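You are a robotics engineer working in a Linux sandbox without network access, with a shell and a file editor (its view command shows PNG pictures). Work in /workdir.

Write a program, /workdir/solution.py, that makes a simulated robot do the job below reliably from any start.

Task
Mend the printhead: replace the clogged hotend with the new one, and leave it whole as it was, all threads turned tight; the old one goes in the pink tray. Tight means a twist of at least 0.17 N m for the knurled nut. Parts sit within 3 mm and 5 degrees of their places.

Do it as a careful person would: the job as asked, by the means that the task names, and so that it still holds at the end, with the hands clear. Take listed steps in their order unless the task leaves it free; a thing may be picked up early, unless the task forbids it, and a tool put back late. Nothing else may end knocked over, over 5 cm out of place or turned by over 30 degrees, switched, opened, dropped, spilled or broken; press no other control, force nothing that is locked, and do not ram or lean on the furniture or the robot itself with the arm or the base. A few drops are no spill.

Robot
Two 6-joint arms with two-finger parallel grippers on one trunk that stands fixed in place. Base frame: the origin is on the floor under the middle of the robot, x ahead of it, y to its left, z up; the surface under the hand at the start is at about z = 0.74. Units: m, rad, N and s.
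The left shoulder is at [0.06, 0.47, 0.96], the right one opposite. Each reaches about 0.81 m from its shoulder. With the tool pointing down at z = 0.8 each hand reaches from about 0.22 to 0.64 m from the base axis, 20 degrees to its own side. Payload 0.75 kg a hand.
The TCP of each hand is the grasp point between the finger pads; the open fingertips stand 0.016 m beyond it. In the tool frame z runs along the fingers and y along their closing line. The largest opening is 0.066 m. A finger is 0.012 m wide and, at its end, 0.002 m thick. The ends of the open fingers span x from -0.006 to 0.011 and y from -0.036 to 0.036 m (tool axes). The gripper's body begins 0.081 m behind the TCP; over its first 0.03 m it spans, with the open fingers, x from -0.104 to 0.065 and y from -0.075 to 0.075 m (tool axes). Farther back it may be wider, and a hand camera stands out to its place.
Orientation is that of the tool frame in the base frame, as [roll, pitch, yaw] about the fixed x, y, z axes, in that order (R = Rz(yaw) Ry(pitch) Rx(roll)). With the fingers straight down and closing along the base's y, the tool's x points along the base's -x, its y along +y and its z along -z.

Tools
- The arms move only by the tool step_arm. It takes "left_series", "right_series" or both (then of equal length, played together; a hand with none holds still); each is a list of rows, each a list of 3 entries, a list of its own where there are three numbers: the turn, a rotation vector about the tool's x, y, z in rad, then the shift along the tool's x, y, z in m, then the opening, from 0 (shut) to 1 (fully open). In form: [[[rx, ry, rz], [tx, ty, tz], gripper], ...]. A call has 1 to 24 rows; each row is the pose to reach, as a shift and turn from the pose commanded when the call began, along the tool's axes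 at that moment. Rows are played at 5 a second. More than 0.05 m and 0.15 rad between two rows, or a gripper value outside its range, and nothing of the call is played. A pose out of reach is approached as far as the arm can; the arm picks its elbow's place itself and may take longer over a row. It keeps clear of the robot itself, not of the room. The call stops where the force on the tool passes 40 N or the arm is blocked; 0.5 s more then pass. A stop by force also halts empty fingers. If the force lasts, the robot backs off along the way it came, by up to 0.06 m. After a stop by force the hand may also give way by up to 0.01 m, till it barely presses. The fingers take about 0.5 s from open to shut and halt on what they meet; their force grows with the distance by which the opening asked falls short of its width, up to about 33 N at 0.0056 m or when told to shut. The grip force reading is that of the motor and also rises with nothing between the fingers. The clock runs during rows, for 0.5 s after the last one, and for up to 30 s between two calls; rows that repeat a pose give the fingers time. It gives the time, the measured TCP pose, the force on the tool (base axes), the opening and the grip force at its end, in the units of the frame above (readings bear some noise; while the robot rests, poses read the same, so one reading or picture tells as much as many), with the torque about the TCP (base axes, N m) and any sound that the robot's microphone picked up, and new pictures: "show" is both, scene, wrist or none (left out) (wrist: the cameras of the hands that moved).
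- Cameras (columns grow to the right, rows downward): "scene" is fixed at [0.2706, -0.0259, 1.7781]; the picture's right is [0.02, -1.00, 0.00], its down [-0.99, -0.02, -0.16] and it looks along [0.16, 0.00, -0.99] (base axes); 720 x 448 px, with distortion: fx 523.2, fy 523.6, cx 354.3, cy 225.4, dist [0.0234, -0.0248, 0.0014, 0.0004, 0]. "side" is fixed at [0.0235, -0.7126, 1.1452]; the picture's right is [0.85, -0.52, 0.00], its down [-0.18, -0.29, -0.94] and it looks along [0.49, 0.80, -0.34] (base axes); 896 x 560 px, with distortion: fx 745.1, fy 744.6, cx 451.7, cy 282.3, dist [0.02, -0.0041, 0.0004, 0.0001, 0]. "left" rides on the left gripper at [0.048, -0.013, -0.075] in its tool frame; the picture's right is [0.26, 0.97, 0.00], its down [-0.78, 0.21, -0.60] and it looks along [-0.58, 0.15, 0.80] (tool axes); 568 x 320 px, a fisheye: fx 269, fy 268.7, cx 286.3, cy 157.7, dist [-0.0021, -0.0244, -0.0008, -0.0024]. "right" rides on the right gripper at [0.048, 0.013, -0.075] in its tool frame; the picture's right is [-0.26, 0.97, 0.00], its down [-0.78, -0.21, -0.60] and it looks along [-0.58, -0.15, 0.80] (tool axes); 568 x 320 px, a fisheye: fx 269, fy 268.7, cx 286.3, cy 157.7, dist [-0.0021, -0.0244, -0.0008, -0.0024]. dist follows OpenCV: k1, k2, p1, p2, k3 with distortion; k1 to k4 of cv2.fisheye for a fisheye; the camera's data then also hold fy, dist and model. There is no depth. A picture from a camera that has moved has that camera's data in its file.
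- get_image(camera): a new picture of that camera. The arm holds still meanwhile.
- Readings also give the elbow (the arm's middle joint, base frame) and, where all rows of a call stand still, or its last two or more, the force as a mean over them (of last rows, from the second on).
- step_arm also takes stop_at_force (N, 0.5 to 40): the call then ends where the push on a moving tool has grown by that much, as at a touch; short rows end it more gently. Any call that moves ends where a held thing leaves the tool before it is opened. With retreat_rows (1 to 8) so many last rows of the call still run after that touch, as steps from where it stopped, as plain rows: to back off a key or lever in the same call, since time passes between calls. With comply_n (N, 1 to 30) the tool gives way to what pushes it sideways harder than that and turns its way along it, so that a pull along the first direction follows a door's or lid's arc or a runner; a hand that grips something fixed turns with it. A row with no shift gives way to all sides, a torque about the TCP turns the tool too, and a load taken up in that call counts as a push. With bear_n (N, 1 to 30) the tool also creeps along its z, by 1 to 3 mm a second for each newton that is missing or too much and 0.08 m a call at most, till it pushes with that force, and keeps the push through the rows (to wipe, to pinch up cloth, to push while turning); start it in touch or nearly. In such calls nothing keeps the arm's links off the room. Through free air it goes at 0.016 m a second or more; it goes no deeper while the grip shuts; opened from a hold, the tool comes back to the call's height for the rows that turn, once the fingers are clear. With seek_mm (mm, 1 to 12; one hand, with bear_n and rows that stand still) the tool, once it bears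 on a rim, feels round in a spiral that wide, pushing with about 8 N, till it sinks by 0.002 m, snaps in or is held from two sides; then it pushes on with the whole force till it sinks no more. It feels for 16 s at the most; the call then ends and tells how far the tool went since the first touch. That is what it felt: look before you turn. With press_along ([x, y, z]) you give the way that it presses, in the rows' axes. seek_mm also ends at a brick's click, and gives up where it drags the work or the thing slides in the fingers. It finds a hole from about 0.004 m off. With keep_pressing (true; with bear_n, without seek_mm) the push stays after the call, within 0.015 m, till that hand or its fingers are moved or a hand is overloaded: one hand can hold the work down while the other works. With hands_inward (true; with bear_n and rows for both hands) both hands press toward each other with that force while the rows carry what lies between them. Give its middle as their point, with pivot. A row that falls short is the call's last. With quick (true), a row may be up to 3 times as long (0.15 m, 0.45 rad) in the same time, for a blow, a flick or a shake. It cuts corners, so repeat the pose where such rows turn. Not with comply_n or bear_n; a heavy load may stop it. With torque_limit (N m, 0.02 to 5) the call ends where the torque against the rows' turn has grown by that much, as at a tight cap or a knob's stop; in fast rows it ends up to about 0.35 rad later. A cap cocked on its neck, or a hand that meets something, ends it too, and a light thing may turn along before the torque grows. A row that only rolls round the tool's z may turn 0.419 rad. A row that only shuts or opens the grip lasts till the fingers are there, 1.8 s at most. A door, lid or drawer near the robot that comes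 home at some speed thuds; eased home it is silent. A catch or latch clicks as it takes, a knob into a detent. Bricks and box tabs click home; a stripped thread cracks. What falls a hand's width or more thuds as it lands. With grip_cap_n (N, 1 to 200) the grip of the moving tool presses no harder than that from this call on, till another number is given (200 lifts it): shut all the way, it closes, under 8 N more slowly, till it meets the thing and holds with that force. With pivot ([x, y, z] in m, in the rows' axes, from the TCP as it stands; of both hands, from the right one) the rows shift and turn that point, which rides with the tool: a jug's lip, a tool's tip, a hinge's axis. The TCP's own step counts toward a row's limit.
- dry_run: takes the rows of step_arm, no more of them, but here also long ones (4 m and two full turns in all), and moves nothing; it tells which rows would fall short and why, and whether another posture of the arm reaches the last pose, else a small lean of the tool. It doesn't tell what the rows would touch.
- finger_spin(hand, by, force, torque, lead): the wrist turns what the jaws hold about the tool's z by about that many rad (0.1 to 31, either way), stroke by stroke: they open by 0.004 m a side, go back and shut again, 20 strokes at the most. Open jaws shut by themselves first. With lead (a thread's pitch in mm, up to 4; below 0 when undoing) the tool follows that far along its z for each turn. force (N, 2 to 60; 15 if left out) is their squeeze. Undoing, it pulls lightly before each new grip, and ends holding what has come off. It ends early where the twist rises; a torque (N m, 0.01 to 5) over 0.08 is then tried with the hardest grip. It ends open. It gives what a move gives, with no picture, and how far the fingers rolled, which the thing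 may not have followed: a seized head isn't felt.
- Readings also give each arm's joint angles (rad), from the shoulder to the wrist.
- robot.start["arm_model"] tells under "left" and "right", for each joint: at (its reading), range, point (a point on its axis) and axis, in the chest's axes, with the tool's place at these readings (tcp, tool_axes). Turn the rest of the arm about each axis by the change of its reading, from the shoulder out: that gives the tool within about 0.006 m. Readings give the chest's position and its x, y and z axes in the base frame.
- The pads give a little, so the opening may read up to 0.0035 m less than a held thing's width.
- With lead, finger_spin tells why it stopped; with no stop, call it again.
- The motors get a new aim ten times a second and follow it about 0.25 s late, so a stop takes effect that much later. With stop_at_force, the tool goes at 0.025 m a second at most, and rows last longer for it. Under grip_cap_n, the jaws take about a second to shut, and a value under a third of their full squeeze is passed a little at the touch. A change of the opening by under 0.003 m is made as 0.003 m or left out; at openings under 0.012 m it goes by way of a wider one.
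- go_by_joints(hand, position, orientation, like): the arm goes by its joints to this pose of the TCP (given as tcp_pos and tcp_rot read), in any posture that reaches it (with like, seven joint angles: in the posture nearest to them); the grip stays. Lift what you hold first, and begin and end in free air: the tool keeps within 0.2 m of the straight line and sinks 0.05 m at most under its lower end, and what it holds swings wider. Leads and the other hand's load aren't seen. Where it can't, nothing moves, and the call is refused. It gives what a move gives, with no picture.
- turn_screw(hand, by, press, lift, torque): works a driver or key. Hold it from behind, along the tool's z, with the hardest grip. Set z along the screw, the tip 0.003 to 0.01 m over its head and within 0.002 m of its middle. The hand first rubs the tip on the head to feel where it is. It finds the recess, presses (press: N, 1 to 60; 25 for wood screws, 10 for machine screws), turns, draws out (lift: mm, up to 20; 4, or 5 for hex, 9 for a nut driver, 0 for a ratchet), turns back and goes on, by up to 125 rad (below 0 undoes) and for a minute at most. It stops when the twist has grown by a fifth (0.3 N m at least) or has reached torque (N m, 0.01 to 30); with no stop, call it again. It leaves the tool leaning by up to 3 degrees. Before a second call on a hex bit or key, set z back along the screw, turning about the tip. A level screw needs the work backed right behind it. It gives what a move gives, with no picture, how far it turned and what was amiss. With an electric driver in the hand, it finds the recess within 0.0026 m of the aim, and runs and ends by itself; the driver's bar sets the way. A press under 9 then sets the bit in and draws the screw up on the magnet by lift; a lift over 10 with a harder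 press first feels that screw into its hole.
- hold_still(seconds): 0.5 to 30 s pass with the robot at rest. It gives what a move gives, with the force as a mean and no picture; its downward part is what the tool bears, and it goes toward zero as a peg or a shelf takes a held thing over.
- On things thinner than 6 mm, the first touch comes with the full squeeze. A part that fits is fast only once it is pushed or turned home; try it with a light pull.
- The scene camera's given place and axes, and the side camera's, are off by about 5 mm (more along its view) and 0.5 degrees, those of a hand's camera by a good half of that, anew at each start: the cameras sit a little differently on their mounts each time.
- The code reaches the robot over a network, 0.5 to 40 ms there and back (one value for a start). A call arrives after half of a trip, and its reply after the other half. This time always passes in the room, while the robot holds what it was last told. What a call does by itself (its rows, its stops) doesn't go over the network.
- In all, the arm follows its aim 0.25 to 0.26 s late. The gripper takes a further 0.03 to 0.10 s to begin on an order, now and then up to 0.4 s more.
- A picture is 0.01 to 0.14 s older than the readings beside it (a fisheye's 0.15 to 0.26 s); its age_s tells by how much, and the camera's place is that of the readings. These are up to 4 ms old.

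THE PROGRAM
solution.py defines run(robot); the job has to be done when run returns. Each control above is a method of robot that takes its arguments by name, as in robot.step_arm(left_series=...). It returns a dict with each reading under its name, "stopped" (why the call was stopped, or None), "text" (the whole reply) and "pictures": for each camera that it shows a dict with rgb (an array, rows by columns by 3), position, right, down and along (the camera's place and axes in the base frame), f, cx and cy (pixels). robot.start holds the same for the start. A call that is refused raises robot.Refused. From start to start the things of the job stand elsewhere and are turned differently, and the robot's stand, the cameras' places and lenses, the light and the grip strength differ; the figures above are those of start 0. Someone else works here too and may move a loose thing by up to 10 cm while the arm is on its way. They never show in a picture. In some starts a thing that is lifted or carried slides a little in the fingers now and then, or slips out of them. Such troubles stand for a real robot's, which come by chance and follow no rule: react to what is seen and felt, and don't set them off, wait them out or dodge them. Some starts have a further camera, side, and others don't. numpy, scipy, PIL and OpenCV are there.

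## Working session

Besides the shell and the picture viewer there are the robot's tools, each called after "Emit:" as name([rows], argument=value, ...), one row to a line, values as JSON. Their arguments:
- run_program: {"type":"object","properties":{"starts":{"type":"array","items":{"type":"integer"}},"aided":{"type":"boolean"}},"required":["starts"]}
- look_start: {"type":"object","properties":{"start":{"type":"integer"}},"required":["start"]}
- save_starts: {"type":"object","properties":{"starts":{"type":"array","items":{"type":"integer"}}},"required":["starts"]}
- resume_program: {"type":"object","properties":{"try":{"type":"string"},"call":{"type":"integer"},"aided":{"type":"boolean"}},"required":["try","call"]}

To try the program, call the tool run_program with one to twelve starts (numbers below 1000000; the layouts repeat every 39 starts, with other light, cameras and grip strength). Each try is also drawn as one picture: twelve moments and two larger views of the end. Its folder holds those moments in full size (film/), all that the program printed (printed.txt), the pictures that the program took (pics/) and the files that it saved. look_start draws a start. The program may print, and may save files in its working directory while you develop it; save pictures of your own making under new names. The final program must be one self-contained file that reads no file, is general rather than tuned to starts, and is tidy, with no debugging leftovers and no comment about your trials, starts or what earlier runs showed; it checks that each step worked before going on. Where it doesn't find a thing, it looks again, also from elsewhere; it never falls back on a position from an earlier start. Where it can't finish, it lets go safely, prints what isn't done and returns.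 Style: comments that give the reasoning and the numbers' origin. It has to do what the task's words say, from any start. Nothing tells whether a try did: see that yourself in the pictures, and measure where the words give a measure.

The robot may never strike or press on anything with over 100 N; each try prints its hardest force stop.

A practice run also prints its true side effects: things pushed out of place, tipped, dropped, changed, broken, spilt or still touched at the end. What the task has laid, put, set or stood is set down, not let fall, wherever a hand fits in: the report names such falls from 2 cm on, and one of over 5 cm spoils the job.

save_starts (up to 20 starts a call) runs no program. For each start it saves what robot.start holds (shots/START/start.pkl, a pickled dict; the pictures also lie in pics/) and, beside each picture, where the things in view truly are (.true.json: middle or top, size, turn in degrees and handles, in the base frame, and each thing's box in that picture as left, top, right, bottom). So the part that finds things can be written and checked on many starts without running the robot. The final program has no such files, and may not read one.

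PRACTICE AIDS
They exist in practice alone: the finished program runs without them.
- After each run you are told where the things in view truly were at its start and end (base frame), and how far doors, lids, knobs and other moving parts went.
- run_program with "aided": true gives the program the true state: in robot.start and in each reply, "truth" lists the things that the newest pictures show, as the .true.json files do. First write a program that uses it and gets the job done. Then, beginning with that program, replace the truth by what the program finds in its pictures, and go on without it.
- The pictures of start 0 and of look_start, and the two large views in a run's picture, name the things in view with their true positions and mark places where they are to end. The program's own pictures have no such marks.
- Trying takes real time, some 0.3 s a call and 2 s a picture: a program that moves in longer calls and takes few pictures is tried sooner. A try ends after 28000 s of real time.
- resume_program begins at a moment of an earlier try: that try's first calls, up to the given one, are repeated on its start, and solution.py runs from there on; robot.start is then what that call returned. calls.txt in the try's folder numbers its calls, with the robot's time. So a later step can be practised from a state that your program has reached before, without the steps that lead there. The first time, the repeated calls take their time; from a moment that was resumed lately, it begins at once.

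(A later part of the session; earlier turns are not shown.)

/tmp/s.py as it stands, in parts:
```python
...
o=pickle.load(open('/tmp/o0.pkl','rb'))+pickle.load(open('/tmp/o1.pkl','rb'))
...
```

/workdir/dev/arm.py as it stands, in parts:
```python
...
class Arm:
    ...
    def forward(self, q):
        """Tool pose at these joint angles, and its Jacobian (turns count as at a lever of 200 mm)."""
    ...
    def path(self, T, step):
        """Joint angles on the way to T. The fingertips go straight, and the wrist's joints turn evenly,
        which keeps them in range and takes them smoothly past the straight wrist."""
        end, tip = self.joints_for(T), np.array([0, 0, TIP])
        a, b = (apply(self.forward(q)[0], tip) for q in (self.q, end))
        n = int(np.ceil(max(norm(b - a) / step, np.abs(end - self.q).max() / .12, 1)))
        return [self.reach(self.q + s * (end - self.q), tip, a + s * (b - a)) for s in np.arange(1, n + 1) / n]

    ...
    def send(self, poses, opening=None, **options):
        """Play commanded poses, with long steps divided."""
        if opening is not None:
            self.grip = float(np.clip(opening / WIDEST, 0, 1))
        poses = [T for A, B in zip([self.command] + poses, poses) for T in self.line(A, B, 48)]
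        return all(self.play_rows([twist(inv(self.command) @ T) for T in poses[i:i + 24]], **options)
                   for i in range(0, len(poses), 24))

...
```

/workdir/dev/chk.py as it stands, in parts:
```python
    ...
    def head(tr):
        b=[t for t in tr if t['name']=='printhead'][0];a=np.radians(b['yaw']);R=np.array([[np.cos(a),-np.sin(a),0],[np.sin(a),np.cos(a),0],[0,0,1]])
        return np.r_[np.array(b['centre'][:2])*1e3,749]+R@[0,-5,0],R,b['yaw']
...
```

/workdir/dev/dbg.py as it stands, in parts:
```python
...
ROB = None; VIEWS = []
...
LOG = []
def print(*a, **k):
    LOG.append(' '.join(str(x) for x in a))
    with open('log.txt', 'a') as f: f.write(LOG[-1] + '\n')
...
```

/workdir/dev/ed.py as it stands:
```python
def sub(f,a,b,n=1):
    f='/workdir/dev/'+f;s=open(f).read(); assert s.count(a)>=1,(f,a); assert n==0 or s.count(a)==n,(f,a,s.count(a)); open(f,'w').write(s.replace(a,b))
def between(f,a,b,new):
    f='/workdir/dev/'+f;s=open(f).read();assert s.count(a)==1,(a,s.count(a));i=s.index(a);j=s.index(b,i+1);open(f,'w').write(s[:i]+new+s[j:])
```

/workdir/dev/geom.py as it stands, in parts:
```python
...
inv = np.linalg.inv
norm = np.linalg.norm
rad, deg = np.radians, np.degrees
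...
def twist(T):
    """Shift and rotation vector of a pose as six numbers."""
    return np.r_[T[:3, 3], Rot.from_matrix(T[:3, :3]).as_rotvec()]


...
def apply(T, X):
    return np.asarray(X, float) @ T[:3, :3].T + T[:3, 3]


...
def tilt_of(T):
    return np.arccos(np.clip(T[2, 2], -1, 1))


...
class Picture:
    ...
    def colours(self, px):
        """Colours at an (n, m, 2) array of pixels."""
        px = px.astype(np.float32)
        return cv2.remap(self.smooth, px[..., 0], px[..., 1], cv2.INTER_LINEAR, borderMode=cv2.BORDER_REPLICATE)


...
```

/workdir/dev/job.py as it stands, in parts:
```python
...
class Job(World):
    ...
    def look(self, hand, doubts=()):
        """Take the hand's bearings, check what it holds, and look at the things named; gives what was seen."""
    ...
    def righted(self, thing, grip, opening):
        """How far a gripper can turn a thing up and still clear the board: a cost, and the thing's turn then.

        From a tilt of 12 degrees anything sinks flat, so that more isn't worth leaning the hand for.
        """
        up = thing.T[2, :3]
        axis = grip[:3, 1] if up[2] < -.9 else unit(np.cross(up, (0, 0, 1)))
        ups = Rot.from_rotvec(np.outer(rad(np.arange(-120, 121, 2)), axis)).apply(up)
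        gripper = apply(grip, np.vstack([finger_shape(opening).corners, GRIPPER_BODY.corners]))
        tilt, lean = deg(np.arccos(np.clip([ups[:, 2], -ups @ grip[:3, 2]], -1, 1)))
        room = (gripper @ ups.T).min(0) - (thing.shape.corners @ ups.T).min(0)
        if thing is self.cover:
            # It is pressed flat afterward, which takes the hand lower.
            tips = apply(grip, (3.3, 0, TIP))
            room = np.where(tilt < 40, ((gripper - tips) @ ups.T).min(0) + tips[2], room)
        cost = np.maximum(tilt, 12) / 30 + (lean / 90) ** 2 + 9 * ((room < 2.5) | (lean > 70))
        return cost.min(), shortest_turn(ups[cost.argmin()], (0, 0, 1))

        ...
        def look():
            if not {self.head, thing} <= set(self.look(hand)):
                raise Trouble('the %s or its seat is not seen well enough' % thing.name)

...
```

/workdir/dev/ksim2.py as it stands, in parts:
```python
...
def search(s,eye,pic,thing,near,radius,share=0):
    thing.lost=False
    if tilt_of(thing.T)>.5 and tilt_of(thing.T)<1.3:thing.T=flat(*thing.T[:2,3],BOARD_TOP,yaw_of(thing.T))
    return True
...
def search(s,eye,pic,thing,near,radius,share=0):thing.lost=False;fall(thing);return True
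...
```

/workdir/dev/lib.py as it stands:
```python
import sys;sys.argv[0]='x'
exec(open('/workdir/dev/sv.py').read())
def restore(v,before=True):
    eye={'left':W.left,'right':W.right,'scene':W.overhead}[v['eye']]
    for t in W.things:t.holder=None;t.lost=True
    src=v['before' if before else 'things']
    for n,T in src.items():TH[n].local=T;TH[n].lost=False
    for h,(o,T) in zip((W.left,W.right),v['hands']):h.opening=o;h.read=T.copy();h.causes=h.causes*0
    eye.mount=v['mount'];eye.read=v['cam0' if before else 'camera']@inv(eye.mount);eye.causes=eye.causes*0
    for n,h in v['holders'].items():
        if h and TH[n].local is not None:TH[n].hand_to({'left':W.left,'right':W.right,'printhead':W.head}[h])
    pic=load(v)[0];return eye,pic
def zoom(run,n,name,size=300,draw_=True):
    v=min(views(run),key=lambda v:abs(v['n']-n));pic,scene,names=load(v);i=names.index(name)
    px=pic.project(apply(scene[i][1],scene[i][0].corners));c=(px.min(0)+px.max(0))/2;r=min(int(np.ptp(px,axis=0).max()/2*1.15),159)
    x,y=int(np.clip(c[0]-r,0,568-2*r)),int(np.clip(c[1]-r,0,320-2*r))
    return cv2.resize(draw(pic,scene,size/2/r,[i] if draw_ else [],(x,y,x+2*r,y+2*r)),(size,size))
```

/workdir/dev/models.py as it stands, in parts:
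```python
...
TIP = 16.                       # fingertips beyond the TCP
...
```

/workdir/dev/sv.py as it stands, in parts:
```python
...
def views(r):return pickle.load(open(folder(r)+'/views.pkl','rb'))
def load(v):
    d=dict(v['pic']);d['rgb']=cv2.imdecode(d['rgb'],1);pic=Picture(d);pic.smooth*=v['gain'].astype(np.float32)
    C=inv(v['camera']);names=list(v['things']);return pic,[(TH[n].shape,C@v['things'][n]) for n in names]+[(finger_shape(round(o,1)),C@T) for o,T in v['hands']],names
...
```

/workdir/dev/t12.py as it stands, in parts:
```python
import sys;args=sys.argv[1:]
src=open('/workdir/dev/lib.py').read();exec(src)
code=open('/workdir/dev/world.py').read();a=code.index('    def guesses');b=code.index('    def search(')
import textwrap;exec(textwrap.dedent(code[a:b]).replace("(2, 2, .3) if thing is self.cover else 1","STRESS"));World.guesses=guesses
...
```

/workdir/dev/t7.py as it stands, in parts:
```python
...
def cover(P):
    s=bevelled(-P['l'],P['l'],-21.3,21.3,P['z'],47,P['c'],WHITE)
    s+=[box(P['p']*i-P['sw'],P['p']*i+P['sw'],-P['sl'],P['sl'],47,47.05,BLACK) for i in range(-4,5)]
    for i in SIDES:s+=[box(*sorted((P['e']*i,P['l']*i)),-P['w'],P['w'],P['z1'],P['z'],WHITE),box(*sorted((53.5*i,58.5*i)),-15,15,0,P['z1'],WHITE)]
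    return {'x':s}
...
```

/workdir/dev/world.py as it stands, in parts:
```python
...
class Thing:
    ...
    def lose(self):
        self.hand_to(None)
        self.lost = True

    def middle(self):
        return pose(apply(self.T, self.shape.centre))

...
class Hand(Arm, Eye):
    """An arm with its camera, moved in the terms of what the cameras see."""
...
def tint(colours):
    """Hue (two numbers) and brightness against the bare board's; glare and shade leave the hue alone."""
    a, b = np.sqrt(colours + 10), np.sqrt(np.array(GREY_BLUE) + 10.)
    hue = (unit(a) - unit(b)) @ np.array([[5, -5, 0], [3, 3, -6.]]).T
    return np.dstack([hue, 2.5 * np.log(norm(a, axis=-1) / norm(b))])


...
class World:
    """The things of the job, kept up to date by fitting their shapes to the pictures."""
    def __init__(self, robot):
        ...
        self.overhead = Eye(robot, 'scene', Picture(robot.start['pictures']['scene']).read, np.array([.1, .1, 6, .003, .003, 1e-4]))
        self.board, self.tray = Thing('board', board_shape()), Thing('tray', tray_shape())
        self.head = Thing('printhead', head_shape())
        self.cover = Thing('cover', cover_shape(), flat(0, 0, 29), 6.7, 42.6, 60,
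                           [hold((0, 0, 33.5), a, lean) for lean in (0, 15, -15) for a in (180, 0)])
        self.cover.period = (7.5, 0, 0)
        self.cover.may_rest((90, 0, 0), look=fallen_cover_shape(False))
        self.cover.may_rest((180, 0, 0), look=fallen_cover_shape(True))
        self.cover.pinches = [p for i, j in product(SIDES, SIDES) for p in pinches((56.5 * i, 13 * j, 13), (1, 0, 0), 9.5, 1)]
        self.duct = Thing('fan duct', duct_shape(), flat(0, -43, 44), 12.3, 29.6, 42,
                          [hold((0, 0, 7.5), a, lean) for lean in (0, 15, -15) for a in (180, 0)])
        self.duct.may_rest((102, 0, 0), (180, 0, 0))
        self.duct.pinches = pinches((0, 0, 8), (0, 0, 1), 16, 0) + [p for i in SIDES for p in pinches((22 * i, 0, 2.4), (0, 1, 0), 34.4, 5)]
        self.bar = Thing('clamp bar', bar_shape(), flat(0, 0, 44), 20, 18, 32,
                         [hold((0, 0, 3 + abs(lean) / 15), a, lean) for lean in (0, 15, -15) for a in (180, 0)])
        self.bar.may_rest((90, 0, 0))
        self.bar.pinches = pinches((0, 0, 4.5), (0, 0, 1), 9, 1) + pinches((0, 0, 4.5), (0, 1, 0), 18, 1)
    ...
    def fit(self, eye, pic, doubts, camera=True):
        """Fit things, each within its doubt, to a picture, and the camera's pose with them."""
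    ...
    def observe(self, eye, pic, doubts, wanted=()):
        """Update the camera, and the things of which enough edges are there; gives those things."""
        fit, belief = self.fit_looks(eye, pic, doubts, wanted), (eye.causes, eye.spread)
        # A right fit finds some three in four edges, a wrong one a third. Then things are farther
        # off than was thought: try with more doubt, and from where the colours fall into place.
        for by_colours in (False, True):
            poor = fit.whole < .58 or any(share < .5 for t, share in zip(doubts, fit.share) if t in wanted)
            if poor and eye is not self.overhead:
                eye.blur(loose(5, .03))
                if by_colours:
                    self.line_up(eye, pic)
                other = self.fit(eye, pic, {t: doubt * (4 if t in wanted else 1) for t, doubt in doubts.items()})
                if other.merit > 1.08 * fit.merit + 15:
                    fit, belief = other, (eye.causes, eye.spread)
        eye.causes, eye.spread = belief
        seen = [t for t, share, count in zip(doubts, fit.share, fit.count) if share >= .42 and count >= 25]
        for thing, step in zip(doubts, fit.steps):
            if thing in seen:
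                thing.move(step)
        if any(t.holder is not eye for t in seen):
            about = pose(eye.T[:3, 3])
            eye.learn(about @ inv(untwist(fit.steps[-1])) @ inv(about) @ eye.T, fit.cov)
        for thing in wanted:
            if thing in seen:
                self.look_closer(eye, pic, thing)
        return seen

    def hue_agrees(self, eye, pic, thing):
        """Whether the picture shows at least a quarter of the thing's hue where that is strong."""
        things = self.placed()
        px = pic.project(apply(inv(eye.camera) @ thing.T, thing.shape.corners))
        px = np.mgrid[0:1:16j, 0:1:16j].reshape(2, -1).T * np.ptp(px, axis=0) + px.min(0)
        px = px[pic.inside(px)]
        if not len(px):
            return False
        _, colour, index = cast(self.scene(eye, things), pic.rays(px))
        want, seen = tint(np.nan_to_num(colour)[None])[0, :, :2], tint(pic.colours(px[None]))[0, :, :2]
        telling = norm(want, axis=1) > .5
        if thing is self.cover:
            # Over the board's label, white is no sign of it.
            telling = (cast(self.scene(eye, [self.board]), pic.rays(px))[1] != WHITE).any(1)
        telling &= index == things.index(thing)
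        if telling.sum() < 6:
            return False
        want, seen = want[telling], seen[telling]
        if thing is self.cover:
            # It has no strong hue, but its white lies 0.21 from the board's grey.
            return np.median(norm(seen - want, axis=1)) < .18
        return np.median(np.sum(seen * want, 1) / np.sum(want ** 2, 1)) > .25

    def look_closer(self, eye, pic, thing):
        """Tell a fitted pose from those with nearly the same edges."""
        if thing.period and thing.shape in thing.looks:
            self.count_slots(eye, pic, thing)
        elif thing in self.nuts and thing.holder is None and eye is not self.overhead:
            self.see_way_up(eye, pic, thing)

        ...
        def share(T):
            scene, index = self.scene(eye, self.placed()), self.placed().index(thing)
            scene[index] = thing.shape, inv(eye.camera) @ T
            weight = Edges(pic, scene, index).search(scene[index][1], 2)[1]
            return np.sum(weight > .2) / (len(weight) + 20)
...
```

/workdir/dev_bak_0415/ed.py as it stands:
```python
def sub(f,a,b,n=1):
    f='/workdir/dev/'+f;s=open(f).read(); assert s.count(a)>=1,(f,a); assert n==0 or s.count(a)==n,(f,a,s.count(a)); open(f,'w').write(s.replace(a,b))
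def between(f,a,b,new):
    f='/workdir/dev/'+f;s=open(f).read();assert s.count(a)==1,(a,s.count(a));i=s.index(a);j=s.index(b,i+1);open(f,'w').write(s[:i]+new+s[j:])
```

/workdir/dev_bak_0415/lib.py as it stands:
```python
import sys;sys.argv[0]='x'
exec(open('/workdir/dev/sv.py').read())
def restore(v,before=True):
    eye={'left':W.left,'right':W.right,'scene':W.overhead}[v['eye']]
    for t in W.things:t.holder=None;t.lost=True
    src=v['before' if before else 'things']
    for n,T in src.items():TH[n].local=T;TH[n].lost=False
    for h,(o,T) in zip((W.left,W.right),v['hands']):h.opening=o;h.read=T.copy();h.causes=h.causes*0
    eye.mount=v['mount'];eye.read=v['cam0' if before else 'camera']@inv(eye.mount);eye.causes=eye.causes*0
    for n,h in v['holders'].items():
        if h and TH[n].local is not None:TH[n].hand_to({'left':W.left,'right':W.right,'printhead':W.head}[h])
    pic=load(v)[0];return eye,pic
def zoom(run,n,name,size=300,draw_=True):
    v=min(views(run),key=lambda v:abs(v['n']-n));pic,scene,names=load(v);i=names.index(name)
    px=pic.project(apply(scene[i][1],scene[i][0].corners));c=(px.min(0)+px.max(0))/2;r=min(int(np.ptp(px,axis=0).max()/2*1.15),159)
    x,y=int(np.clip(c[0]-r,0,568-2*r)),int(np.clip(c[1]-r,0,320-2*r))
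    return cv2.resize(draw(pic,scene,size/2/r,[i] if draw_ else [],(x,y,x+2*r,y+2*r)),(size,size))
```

View /workdir/v/a.png

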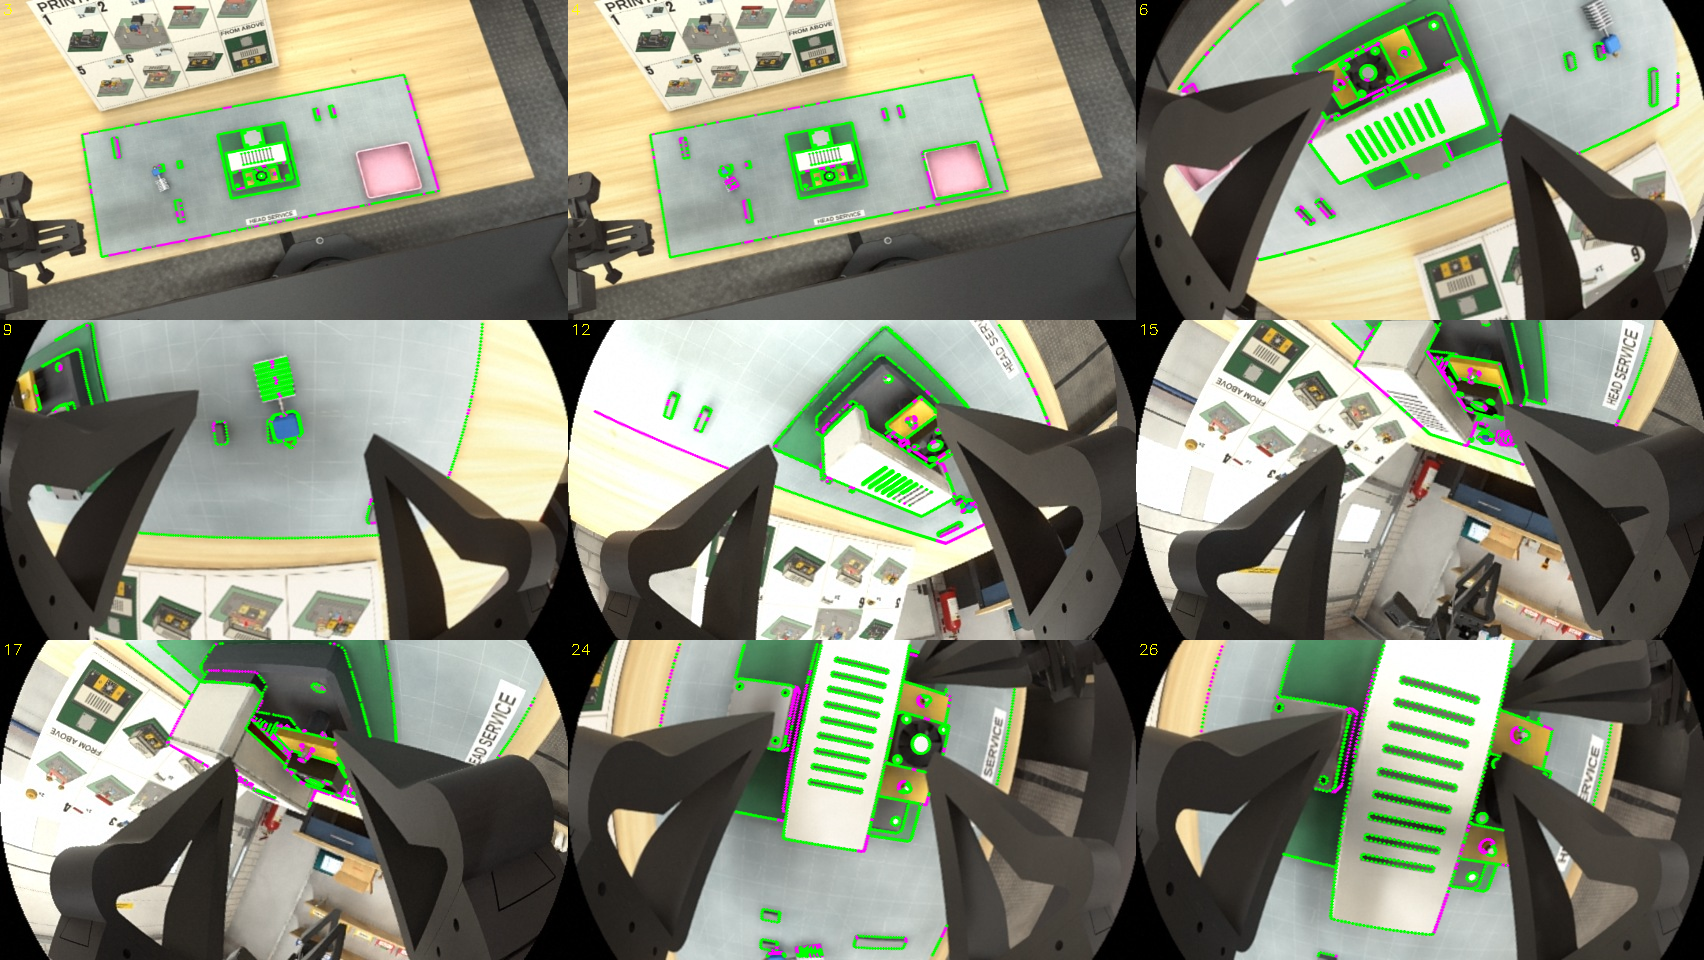

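```bash
cd /workdir; sed -n 40,52p runs/040_start511/log.txt | cut -c1-240; cat > /tmp/d3.py <<'EOF'
import pickle,numpy as np,glob,sys
np.set_printoptions(precision=0,suppress=True)
for f in sorted(glob.glob('/workdir/runs/0[2-4]*/views.pkl')):
    try:V=pickle.load(open(f,'rb'))
    except Exception:continue
    last={};moved=set()
    for v in V:
        for t in v.get('truth') or []:
            n=t['name']
            if n in('printhead','scrap tray','print head leaflet','new hotend','head cover','fan duct','clamp bar','clogged hotend') and 'centre' in t:
                c=np.array(t['centre'])*1e3
                m={'head cover':'cover','scrap tray':'tray'}.get(n,n)
                if n in last:
                    d=np.linalg.norm((c-last[n][1])[:2])
                    held=any(u.get('holders',{}).get(m) in('left','right') or (m not in u['things'] and m!='print head leaflet') for u in V if last[n][0]<=u['n']<=v['n'])
                    onhead=v.get('holders',{}).get(m)=='printhead'
                    bel=0
                    if m in v['things'] and last[n][2] is not None:bel=np.linalg.norm((v['before'].get(m,v['things'][m])-last[n][2])[:2,3])
                    if d>14 and not held and not onhead and bel<10:print(f.split('/')[3],n,last[n][0],v['n'],(c-last[n][1]),t['yaw']-last[n][3])
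                last[n]=(v['n'],c,v['things'].get(m),t['yaw'])
EOF
python3 /tmp/d3.py | head -60
```

```text
  47 !! the cover slipped out of the fingers 
    50 l tray 0.42/10 new 0.94/468 duct 0.03/16 nL 0.18/46 bar 0.02/4 old 0.16/17 brd 0.79/347 head 0.05/55 [ 2.7  1.9  0.  -0.   0.   0.4] | cam 0.9 1.1 w 0.27 m 363
    50 l tray 0.50/13 new 0.94/464 duct 0.02/14 nL 0.11/28 old 0.12/14 brd 0.86/379 head 0.09/106 [ 3.2  4.8  0.  -0.   0.   8.2] | cam 1.0 1.2 w 0.28 m 382
    50 l tray 0.13/8 new 0.11/43 duct 0.94/507 nR 0.81/211 bar 0.73/94 old 0.53/81 brd 0.04/17 head 0.86/1069 [ -4.2  -6.   -0.    0.   -0.  -13.7] | cam 12.3 2.3 w 0.62 m 643
    52 l new 0.37/7 nL 0.05/12 nR 0.14/9 old 0.28/24 brd 0.05/10 head 0.10/61 | cam 2.4 0.6 w 0.09 m 18
    52 l new 0.47/7 nL 0.11/29 nR 0.07/3 old 0.30/26 brd 0.04/9 head 0.13/80 | cam 5.3 3.6 w 0.11 m 25
    52 l duct 0.94/142 nL 0.56/115 nR 0.36/40 bar 0.57/85 old 0.62/98 brd 0.02/4 head 0.84/351 | cam 9.6 5.3 w 0.53 m 489
  52 found cover 0.70 2 [-162.3   79.9   48.3  128.4 -122.9   -2.7]
  52 seat cover [-183.7   38.    19.3  143.2 -105.    -2.3]
   FIND 52 cover tilt 177 true 180 off [-67.9 -47.3   0.8] at [-185.   38.   25.]
  52 pinch cover 2.90 177.18 61.18
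    55 l new 0.06/17 [-2.9 -0.7  0.   0.  -0.   0.2] cov 0.82/791 [ 5.5  1.1 -1.6 -2.5  1.4 -1.8] brd 0.01/1 head 0.98/88 | cam 4.2 2.4 w 0.62 m 251
    57 l cov 0.72/630 [-1.1 -0.8 -0.8 -0.  -1.3  1. ] brd 0.02/2 head 0.94/108 | cam 1.7 0.2 w 0.56 m 246
029_start20 printhead 540 591 [-20.  30.   0.] 0.0
032_start0 clogged hotend 295 301 [  7. -75.   0.] 9.0
032_start55 clamp bar 313 317 [10. 30.  0.] 0.0
032_start55 clamp bar 317 319 [10. 34.  0.] 0.0
032_start58 fan duct 629 633 [10. 14.  0.] 0.0
035_start398 fan duct 597 599 [-27.  72.   0.] -1.0
035_start399 clogged hotend 290 297 [ 51. -48.   0.] 4.0
035_start403 clogged hotend 277 279 [ 34. -61.   0.] -6.0
037_start443 clogged hotend 266 272 [84. -8.  0.] -3.0
037_start444 new hotend 304 309 [-22.  66.  -4.] -9.0
037_start456 clamp bar 344 348 [ 7. 57.  0.] 0.0
038_start458 clogged hotend 353 355 [-74.  37.   0.] -13.0
038_start461 fan duct 847 851 [-3. 35.  0.] 1.0
038_start461 fan duct 851 853 [-2. 25.  0.] 0.0
038_start465 head cover 85 87 [-14.  53. -11.] 42.0
038_start470 clamp bar 472 483 [87. 21.  3.] -71.0
039_start501 head cover 553 555 [11. 36.  0.] -1.0
040_start508 clogged hotend 534 536 [-45.  21.   0.] -1.0
040_start511 printhead 40 50 [46. 46.  0.] -22.0
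```

```bash
cd /workdir; python3 - <<'EOF'
import pickle,numpy as np
V=pickle.load(open('/workdir/runs/040_start511/views.pkl','rb'))
for v in V:
    if 30<v['n']<120:print(v['n'],[(t['name'][:5],t['centre'],t['yaw']) for t in v['truth'] or [] if t['name'] in('printhead','knurled nut')])
EOF
sed -n 36,48p runs/040_start511/calls.txt | cut -c1-200; grep -n '^   \[' runs/040_start511/log.txt | head; ls runs/040_start511 runs/040_start511/film
```

```text
34 [('print', [0.452, 0.132, 0.781], -91.0)]
40 [('print', [0.452, 0.132, 0.781], -91.0)]
50 [('print', [0.498, 0.178, 0.781], -113.0), ('knurl', [0.48, 0.148, 0.81], -113.0)]
52 [('print', [0.498, 0.178, 0.781], -113.0), ('knurl', [0.506, 0.211, 0.81], 18.0), ('knurl', [0.48, 0.148, 0.81], -113.0)]
55 [('print', [0.498, 0.178, 0.781], -113.0), ('knurl', [0.506, 0.211, 0.81], 18.0), ('knurl', [0.48, 0.148, 0.81], -113.0)]
57 [('print', [0.498, 0.178, 0.781], -113.0), ('knurl', [0.506, 0.211, 0.81], 18.0), ('knurl', [0.48, 0.148, 0.81], -113.0)]
64 [('print', [0.498, 0.178, 0.781], -113.0), ('knurl', [0.506, 0.211, 0.81], 18.0), ('knurl', [0.48, 0.148, 0.81], -113.0)]
68 [('print', [0.498, 0.178, 0.781], -113.0)]
76 [('print', [0.498, 0.178, 0.781], -113.0)]
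78 [('print', [0.498, 0.178, 0.781], -113.0), ('knurl', [0.506, 0.211, 0.81], 18.0), ('knurl', [0.48, 0.148, 0.81], -113.0)]
80 [('print', [0.498, 0.178, 0.781], -113.0), ('knurl', [0.506, 0.211, 0.81], 18.0), ('knurl', [0.48, 0.148, 0.81], -113.0)]
82 [('print', [0.498, 0.178, 0.781], -113.0), ('knurl', [0.506, 0.211, 0.81], 18.0), ('knurl', [0.48, 0.148, 0.81], -113.0)]
85 [('print', [0.498, 0.178, 0.781], -113.0), ('knurl', [0.506, 0.211, 0.81], 18.0), ('knurl', [0.48, 0.148, 0.81], -113.0)]
88 [('print', [0.498, 0.178, 0.781], -113.0), ('knurl', [0.506, 0.211, 0.81], 18.0), ('knurl', [0.48, 0.148, 0.81], -113.0)]
90 [('print', [0.498, 0.178, 0.781], -113.0), ('knurl', [0.506, 0.211, 0.81], 18.0), ('knurl', [0.48, 0.148, 0.81], -113.0)]
93 [('print', [0.498, 0.178, 0.781], -113.0), ('knurl', [0.506, 0.211, 0.81], 18.0), ('knurl', [0.48, 0.148, 0.81], -113.0)]
95 [('print', [0.498, 0.178, 0.781], -113.0), ('knurl', [0.506, 0.211, 0.81], 18.0), ('knurl', [0.48, 0.148, 0.81], -113.0)]
99 [('print', [0.498, 0.178, 0.781], -113.0), ('knurl', [0.506, 0.211, 0.81], 18.0), ('knurl', [0.48, 0.148, 0.81], -113.0)]
103 [('print', [0.498, 0.178, 0.781], -113.0), ('knurl', [0.506, 0.211, 0.81], 18.0), ('knurl', [0.48, 0.148, 0.81], -113.0)]
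107 [('print', [0.498, 0.178, 0.781], -113.0), ('knurl', [0.506, 0.211, 0.81], 18.0), ('knurl', [0.48, 0.148, 0.81], -113.0)]
111 [('print', [0.498, 0.178, 0.781], -113.0), ('knurl', [0.506, 0.211, 0.81], 18.0), ('knurl', [0.48, 0.148, 0.81], -113.0)]
113 [('print', [0.498, 0.178, 0.781], -113.0), ('knurl', [0.506, 0.211, 0.81], 18.0), ('knurl', [0.48, 0.148, 0.81], -113.0)]
115 [('print', [0.498, 0.178, 0.781], -113.0), ('knurl', [0.506, 0.211, 0.81], 18.0), ('knurl', [0.48, 0.148, 0.81], -113.0)]
117 [('print', [0.498, 0.178, 0.781], -113.0), ('knurl', [0.506, 0.211, 0.81], 18.0), ('knurl', [0.48, 0.148, 0.81], -113.0)]
119 [('print', [0.498, 0.178, 0.781], -113.0), ('knurl', [0.506, 0.211, 0.81], 18.0), ('knurl', [0.48, 0.148, 0.81], -113.0)]
36 99.0 s step_arm
37 100.3 s step_arm
38 101.9 s step_arm
39 107.0 s step_arm
40 107.0 s get_image
41 108.9 s step_arm
42 114.2 s step_arm
43 119.7 s step_arm
44 120.8 s step_arm
45 124.4 s step_arm
46 125.5 s step_arm
47 126.6 s step_arm
48 132.0 s step_arm
33:   [32] heard: pop
runs/040_start511:
calls.txt
film
film.png
log.txt
pics
printed.txt
solution.py
state00.pkl
state01.pkl
state02.pkl
views.pkl

runs/040_start511/film:
00_0s.png
01_66s.png
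02_102s.png
03_166s.png
04_225s.png
05_359s.png
06_602s.png
07_831s.png
08_1097s.png
09_1279s.png
10_1477s.png
11_1692s.png
```

```bash
cd /workdir; cat > /tmp/e6.py <<'EOF'
exec(open('/workdir/dev/ed.py').read())
W='world.py';J='job.py'
sub(W,'''                if other.merit > 1.08 * fit.merit + 15:
''','''                # A fit that gains the head but loses the board only shows that the head has been moved.
                i = list(doubts).index(self.board)
                if other.merit > 1.08 * fit.merit + 15 and (fit.share[i] < .6 or fit.count[i] < 150 or other.share[i] > .25):
''')
between(W,"        want, seen = want[telling], seen[telling]\n","    def look_closer(",'''        shown = np.sum(seen * want, 1)[telling] / np.sum(want ** 2, 1)[telling]
        if thing is self.cover:
            # Its faint hue lies between the board's (0) and that of the palest wood (2).
            return np.mean((shown > .4) & (shown < 1.7)) > .5
        return np.median(shown) > .25

''')
sub(J,'''            # It is pressed flat afterward, which takes the hand lower.
            tips = apply(grip, (3.3, 0, TIP))
            room = np.where(tilt < 40, ((gripper - tips) @ ups.T).min(0) + tips[2], room)
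''','''            # It is pressed flat afterward, which takes the hand lower. Short of that it is laid on
            # its side, since it would roll far if it fell back.
            tips = apply(grip, (3.3, 0, TIP))
            room = np.where(tilt < 40, ((gripper - tips) @ ups.T).min(0) + tips[2], room * (tilt > 87))
''')
EOF
python3 /tmp/e6.py; awk '/ 47 pinch/,/ 60 !!/' runs/040_start510/log.txt | cut -c1-200; python3 dev/sv.py 40,510 "[47,50,52,56,63,66]" 1 3
```

```text
  47 pinch cover 2.91 180.01 60.00
    51 l new 0.90/576 [ 1.6 -3.  -0.  -0.  -0.  -0.8] cov 0.88/908 brd 0.86/153 | cam 3.8 1.0 w 0.88 m 490
    53 l new 0.74/200 [ 1.6 -2.3  0.   0.   0.  -1.3] cov 0.72/747 brd 0.87/132 | cam 2.1 0.3 w 0.73 m 407
  55 settle 2 [ 2.6 -1.1  1.4  0.4 -0.5  1. ] [ 0.3 -0.5  0.5  0.2 -0.2 -0.1]
    58 l new 0.75/240 [ 1.1 -1.8 -0.   0.   0.  -1.4] cov 0.72/765 brd 0.89/135 | cam 0.4 0.4 w 0.74 m 414
  58 place cover 14.84 [-265.3   35.3   15.3  -58.9  -24.4   40.4]
   [60] stopped in row 15 (left hand): the held thing left the tool; the commanded pose is now the measured one
  60 !! the cover slipped out of the fingers 
```

View /workdir/v/a.png

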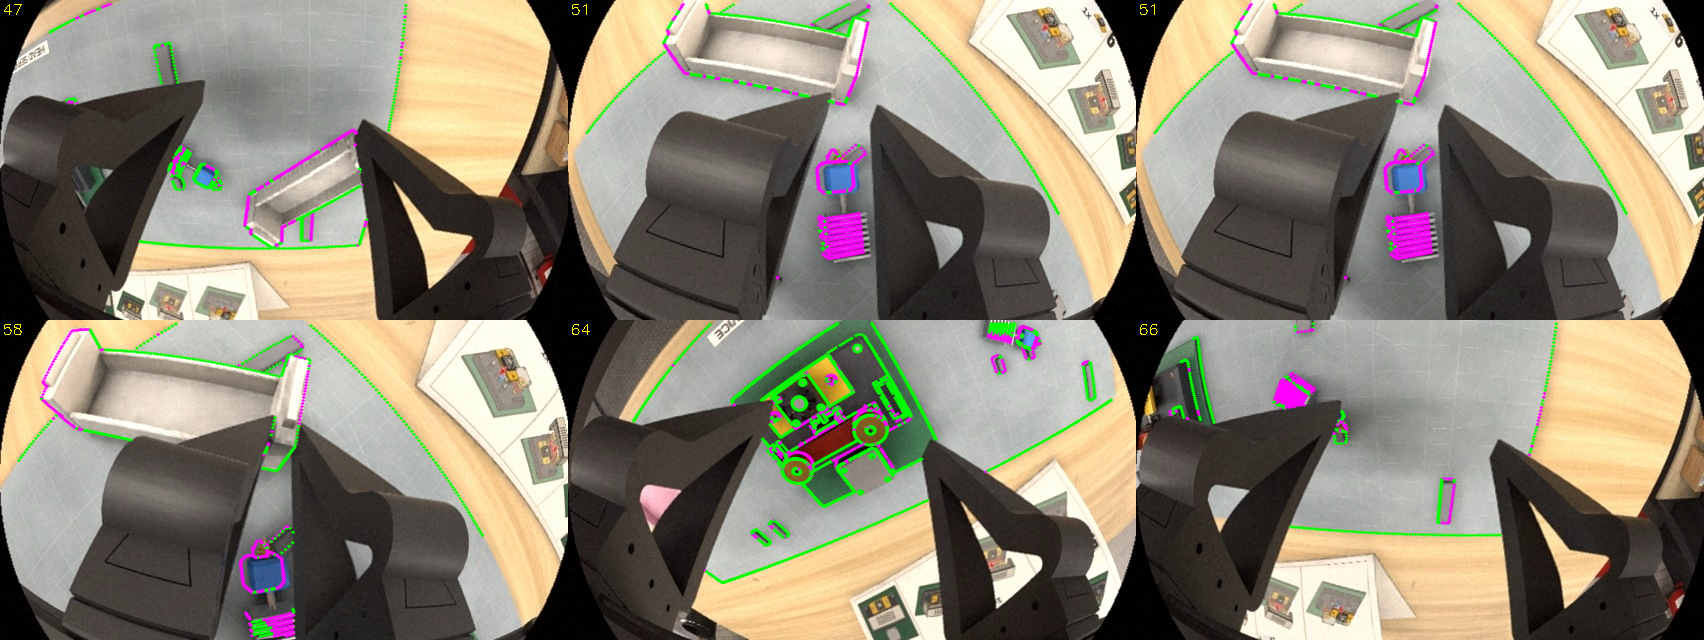

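```bash
cd /workdir; sed -i 's/pinches((56.5 \* i, 13 \* j, 13), (1, 0, 0), 9.5, 1)/pinches((56.5 * i, 13 * j, 13), (1, 0, 0), 9.5, 6)/' dev/world.py; dev/build; timeout 250 dev/par ksim2.py "[32,33,34,35]" v | grep 'cover\|TROUBLE' | cut -c1-220; dev/par t11.py "[((40,508),84,'cover'),((40,508),90,'cover'),((40,509),65,'cover'),((40,509),84,'cover'),((40,507),118,'cover'),((39,503),78,'cover'),((39,503),98,'cover'),((39,500),154,'cover'),((39,502),473,'cover'),((38,465),49,'cover'),((38,463),808,'cover'),((40,511),52,'cover'),((37,443),60,'cover'),((37,444),50,'cover')]"
cat > dev/x_drop.py <<'EOF'
RNG=None;DROPS=None
_follow=Hand.follow
def follow(s,path,opening=None,free=True,**k):
    global RNG,DROPS
    if RNG is None:
        RNG=np.random.default_rng(zlib.crc32(ROB.start['pictures']['scene']['rgb'].tobytes())+SEED)
        DROPS=[[str(n),RNG.integers(0,SKIP if n!='new hotend' else 1)] for n in RNG.choice(KINDS,NDROP,replace=False)];print('DROPS',DROPS)
    t=s.load
    if t is not None and t.holder is s and free and norm((s.forward(path[-1])[0]-s.read)[:2,3])>60:
        for d in DROPS:
            if d[0]==t.name:
                d[1]-=1
                if d[1]==-1:
                    m=int(len(path)*RNG.uniform(0,EARLY))
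                    if m:_follow(s,path[:m],None,False)
                    print('DROP',ROB.n,t.name,twist(inv(JOB.head.T)@t.T)[:3]);s.send([s.command],min(66,s.opening+8));s.send([s.command],0);return False
    return _follow(s,path,opening,free,**k)
Hand.follow=follow
_find=Job.find;FAILS=0
def find(s,hand,thing):
    global FAILS
    if ROB.n-N0>300 or FAILS>1:print('TOO LONG');raise SystemExit
    FAILS+=1
    try:_find(s,hand,thing);FAILS-=1
    finally:
        n={'cover':'head cover'}.get(thing.name,'knurled nut' if 'nut' in thing.name else thing.name)
        c=[t for t in ROB.truth or [] if t['name']==n]
        if c:
            t=min(c,key=lambda t:norm(np.array(t['centre'])*1e3-thing.middle()[:3,3]));print('   FIND',ROB.n,thing.name,'tilt %.0f true %d'%(deg(tilt_of(thing.T)),t['tilt']),'off',thing.middle()[:3,3]-np.array(t['centre'])*1e3,'at',apply(inv(s.head.T),thing.middle()[:3,3]).round())
Job.find=find
_attempt=Job.attempt
def attempt(s,step):
    global N0;N0=ROB.n;return _attempt(s,step)
Job.attempt=attempt
KINDS=['cover','fan duct','left nut','right nut','clamp bar','clogged hotend','new hotend'];NDROP=2;SEED=0;SKIP=2;EARLY=.7
EOF
dev/build "$(cat dev/x_drop.py)
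KINDS=['cover','fan duct'];SKIP=1;LAST=3"
```

```text
32 cover 90 [-221.   87.] ok ['34>0'] 1s | place cover 1.8 [-263.  -20.    8.   27.   27.   87.] | 
32 cover 180 [-194.  -19.] ok ['88>90', '34>0'] 2s | place cover 1.1 [-274.  -20.   20.   68.   68.   70.] ; place cover 0.1 [-270.   -7.    8.   34.    0.    0.] | left hits board -22
34 cover 90 [-207.   90.] ok ['34>0'] 1s | place cover 2.7 [-263.  -20.    8.   27.   27.   87.] | 
34 cover 180 [-132.  -48.] ok ['88>90', '34>0'] 3s | place cover 1.8 [-154.  -20.   20.   68.   68.   70.] ; place cover 1.5 [-170.  -33.    8.   -0.   53.  172.] | left hits board -25 ; left hits printhead -25 ; left hi
33 cover 90 [-215.  -57.] ok ['34>0'] 1s | place cover 1.4 [-263.  -20.    8.   27.   27.   87.] | 
33 cover 180 [-198.   -4.] ok ['88>90', '34>0'] 2s | place cover 1.1 [-274.  -20.   20.   68.   68.   70.] ; place cover 0.1 [-270.   -7.    8.   34.    0.    0.] | left hits board -22
35 cover 90 [-78.  93.] ok ['34>0'] 2s | place cover 3.7 [-143.  -20.    8.   27.   27.   87.] | 
35 cover 180 [-108.  -77.] ok ['88>90', '34>0'] 3s | place cover 2.9 [-170.    4.   20.   -0. -125.  129.] ; place cover 1.7 [-237.  -20.    8.  -27.  -27.   87.] | load hits printhead 2 ; left hits printhead -17
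(40, 508) 84 left cover False off [ 0.  0. 12.] tilt 0/90 None 2s
(40, 509) 65 left cover False off [ 0.  0. 12.] tilt 0/90 None 2s
(40, 507) 118 left cover False off [-304.   73.   17.] tilt 103/170 None 8s
(39, 503) 98 left cover True off [2. 5. 1.] tilt 77/81 0.78/483 8s
(39, 502) 473 left cover False off [15. 17.  0.] tilt 90/90 None 8s
(38, 463) 808 left cover True off [ 2. 24. 11.] tilt 166/90 0.57/512 9s
(37, 443) 58 left cover False off [ 2. -1. -1.] tilt 0/0 None 10s
(40, 508) 90 left cover False off [   9. -541.   17.] tilt 7/90 None 2s
(40, 509) 84 left cover False off [ 162. -353.   52.] tilt 62/90 None 2s
(39, 503) 78 left cover True off [1. 3. 1.] tilt 177/176 0.80/893 9s
(39, 500) 154 left cover True off [-0.  2.  0.] tilt 90/90 0.67/321 8s
(38, 465) 48 left cover True off [-4. -4.  0.] tilt 160/160 0.87/932 44s
(40, 511) 52 left cover True off [-68. -47.   1.] tilt 177/180 0.78/610 9s
(37, 444) 49 left cover False off [-7. -1. -0.] tilt 0/0 None 9s
```

```bash
cd /workdir; cat > /tmp/d4.py <<'EOF'
import sys;args=sys.argv[1:]
exec(open('/workdir/dev/lib.py').read())
np.set_printoptions(precision=2)
code=open('/workdir/dev/world.py').read();a=code.index('    def hue_agrees');b=code.index('    def look_closer(')
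import textwrap;exec(textwrap.dedent(code[a:b]).replace("return np.mean((shown > .4) & (shown < 1.7)) > .5","return shown"));World.hue=hue_agrees
out=[]
for f in sorted(glob.glob('/workdir/runs/037_*'))[int(args[1])::2]+sorted(glob.glob('/workdir/runs/039_*'))[int(args[1])::2]:
    r=(int(f.split('/')[-1][:3]),int(f.split('start')[1]));o=[]
    for v in views(r)[::(1 if r[0]==37 else 4)]:
        if 'cover' in v['things'] and v['holders']['cover'] is None and v['eye']=='left':
            tr=[t for t in v['truth'] if t['name']=='head cover']
            eye,pic=restore(v,False)
            if not tr or norm(W.cover.middle()[:2,3]-np.array(tr[0]['centre'][:2])*1e3)>14:continue
            if norm((W.cover.middle()-eye.T)[:2,3])>120:continue
            s=W.hue(eye,pic,W.cover)
            if s is not False and len(s)>40:o.append((np.median(s),np.mean((s>.4)&(s<1.7)),np.mean((s>.3)&(s<1.8))))
    if o:o=np.array(o);print(r,len(o),'median min/med/max',np.percentile(o[:,0],(0,50,100)),'share',np.percentile(o[:,1],(0,10,50)),np.percentile(o[:,2],(0,10,50)))
EOF
cp /tmp/d4.py dev/t13.py; dev/par t13.py x; python3 dev/sv.py 37,443 "[58]" 1 1; cp v/a.png /tmp/1.png;  python3 dev/sv.py 37,444 "[49]" 1 1; python3 -c "
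import cv2,numpy as np;cv2.imwrite('/workdir/v/a.png',np.hstack([cv2.imread('/tmp/1.png'),cv2.imread('/workdir/v/a.png')]))"
```

```text
(37, 392) 5 median min/med/max [0.65 0.85 0.96] share [0.97 0.98 1.  ] [0.98 0.99 1.  ]
(37, 444) 7 median min/med/max [0.58 0.86 0.91] share [0.81 0.9  0.98] [0.99 1.   1.  ]
(37, 447) 9 median min/med/max [0.82 0.94 1.18] share [0.97 0.98 1.  ] [0.98 1.   1.  ]
(37, 451) 10 median min/med/max [0.45 0.72 0.95] share [0.51 0.66 0.91] [0.76 0.87 0.97]
(37, 453) 5 median min/med/max [0.47 0.53 0.83] share [0.54 0.55 0.78] [0.8  0.87 0.99]
(37, 456) 10 median min/med/max [0.8  0.86 0.93] share [0.97 0.98 1.  ] [0.99 0.99 1.  ]
(39, 500) 31 median min/med/max [0.74 0.81 0.95] share [0.92 0.95 0.99] [0.96 0.98 1.  ]
(39, 502) 30 median min/med/max [0.82 1.   1.11] share [0.96 0.97 0.99] [0.98 0.98 1.  ]
(37, 443) 6 median min/med/max [0.84 0.87 0.93] share [0.99 0.99 1.  ] [1. 1. 1.]
(37, 446) 3 median min/med/max [0.5  0.73 0.92] share [0.64 0.69 0.89] [0.84 0.87 0.99]
(37, 450) 7 median min/med/max [0.74 0.88 0.97] share [0.85 0.91 0.99] [0.89 0.95 0.99]
(37, 452) 10 median min/med/max [0.7  0.83 0.91] share [0.98 0.99 1.  ] [0.98 0.99 1.  ]
(37, 455) 10 median min/med/max [0.25 0.81 0.86] share [0.37 0.41 0.94] [0.42 0.46 0.99]
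(37, 459) 6 median min/med/max [0.67 0.73 0.77] share [0.96 0.97 0.98] [0.96 0.97 0.99]
(39, 501) 25 median min/med/max [0.91 0.98 1.05] share [0.89 0.93 0.99] [0.93 0.96 1.  ]
(39, 503) 23 median min/med/max [0.79 0.96 1.05] share [0.96 0.97 1.  ] [0.96 0.97 1.  ]
(39, 505) 24 median min/med/max [0.72 0.8  0.88] share [0.71 0.96 0.99] [0.73 0.99 1.  ]
```

View /workdir/v/a.png

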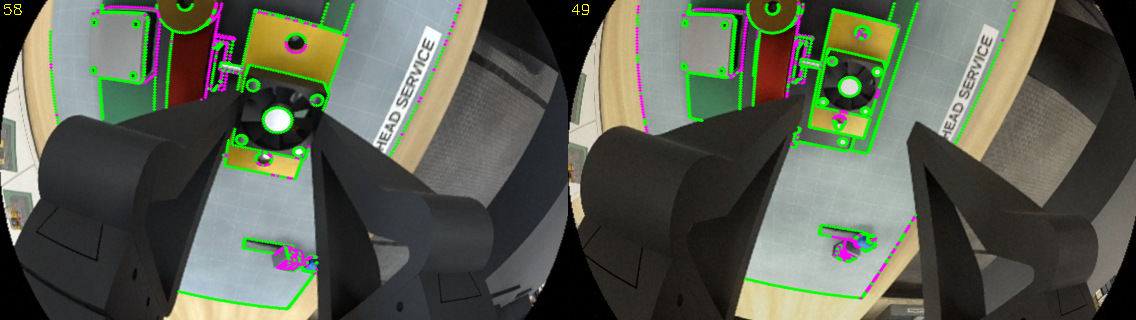

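```bash
cd /workdir; cat > /tmp/e7.py <<'EOF'
exec(open('/workdir/dev/ed.py').read())
W='world.py';J='job.py'
sub(W,"tint(pic.colours(px[None]))[0, :, :2]\n","tint(pic.colours(px[None]))[0]\n")
sub(W,"shown = np.sum(seen * want, 1)[telling]","shown = np.sum(seen[:, :2] * want, 1)[telling]")
sub(W,'''            # Its faint hue lies between the board's (0) and that of the palest wood (2).
            return np.mean((shown > .4) & (shown < 1.7)) > .5
''','''            # Its faint hue lies between the board's (0) and that of the palest wood (2), unless glare bleaches it.
            return np.mean(((shown > .4) | (seen[telling, 2] > .3)) & (shown < 1.7)) > .45
''')
sub(W,"(1, 0, 0), 9.5, 6)","(1, 0, 0), 9.5, 4)")
EOF
python3 /tmp/e7.py; dev/par t13.py x 2>&1 | head -0; cat > /tmp/d5.py <<'EOF'
import sys;sys.argv=['x']
exec(open('/workdir/dev/lib.py').read())
np.set_printoptions(precision=0)
M=Match
def Match(*a):
    m=M(*a)
    if m.merit>40:LOG.append((round(m.merit),round(m.share,2),round(deg(tilt_of(m.T))),(apply(m.T,m.look.centre)-c).round()))
    return m
for r,n in (((39,502),473),((38,463),808),((39,503),52)):
    v=min(views(r),key=lambda v:abs(v['n']-n));eye,pic=restore(v,False);th=W.cover;LOG=[]
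    tr=[t for t in v['truth'] if t['name']=='head cover'][0];c=np.array(tr['centre'])*1e3
    th.lose();print(r,n,W.search(eye,pic,th,c+(20,-20,0),150))
    o=[]
    for l in sorted(LOG,key=lambda l:-l[0]):
        if not any(abs(l[2]-p[2])<20 and norm(l[3]-p[3])<8 for p in o):o.append(l)
    print(*o[:4],sep='\n')
EOF
python3 /tmp/d5.py | sed 's/np.float64//g; s/array//g'; dev/build; timeout 250 dev/par ksim2.py "[32,33,34,35]" v | grep 'cover\|TROUBLE' | cut -c1-220
```

```text
(39, 502) 473 True
(152, (0.67), 94, ([-3.,  3., -3.]))
(60, (0.46), 90, ([-9.,  3.,  4.]))
(38, 463) 808 True
(161, (0.52), 169, ([ 9., 22.,  2.]))
(113, (0.48), 166, ([ 2., 24., 11.]))
(56, (0.46), 94, ([ 0., 22.,  1.]))
(39, 503) 52 True
(148, (0.59), 170, ([13., 18.,  3.]))
(131, (0.55), 174, ([30.,  2.,  0.]))
(54, (0.42), 180, ([16., 15., -5.]))
32 cover 90 [-221.   87.] ok ['34>0'] 1s | place cover 1.8 [-263.  -20.    8.   27.   27.   87.] | 
32 cover 180 [-194.  -19.] ok ['88>90', '34>0'] 3s | place cover 1.1 [-274.  -20.   20.   68.   68.   70.] ; place cover 0.1 [-270.   -7.    8.   34.    0.    0.] | left hits board -23
34 cover 90 [-207.   90.] ok ['34>0'] 1s | place cover 2.7 [-263.  -20.    8.   27.   27.   87.] | 
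34 cover 180 [-132.  -48.] ok ['88>90', '34>0'] 3s | place cover 1.8 [-154.  -20.   20.   68.   68.   70.] ; place cover 1.5 [-170.  -33.    8.   -0.   53.  172.] | left hits board -26 ; left hits printhead -26 ; left hi
33 cover 90 [-215.  -57.] ok ['34>0'] 2s | place cover 1.4 [-263.  -20.    8.   27.   27.   87.] | 
33 cover 180 [-198.   -4.] ok ['88>90', '34>0'] 3s | place cover 1.1 [-274.  -20.   20.   68.   68.   70.] ; place cover 0.1 [-270.   -7.    8.   34.    0.   -0.] | left hits board -23
35 cover 90 [-78.  93.] ok ['34>0'] 2s | place cover 3.7 [-143.  -20.    8.   27.   27.   87.] | 
35 cover 180 [-108.  -77.] ok ['88>90', '34>0'] 3s | place cover 2.9 [-170.    4.   20.   -0. -125.  129.] ; place cover 1.7 [-237.  -20.    8.  -27.  -27.   87.] | load hits printhead 2 ; left hits printhead -16
```

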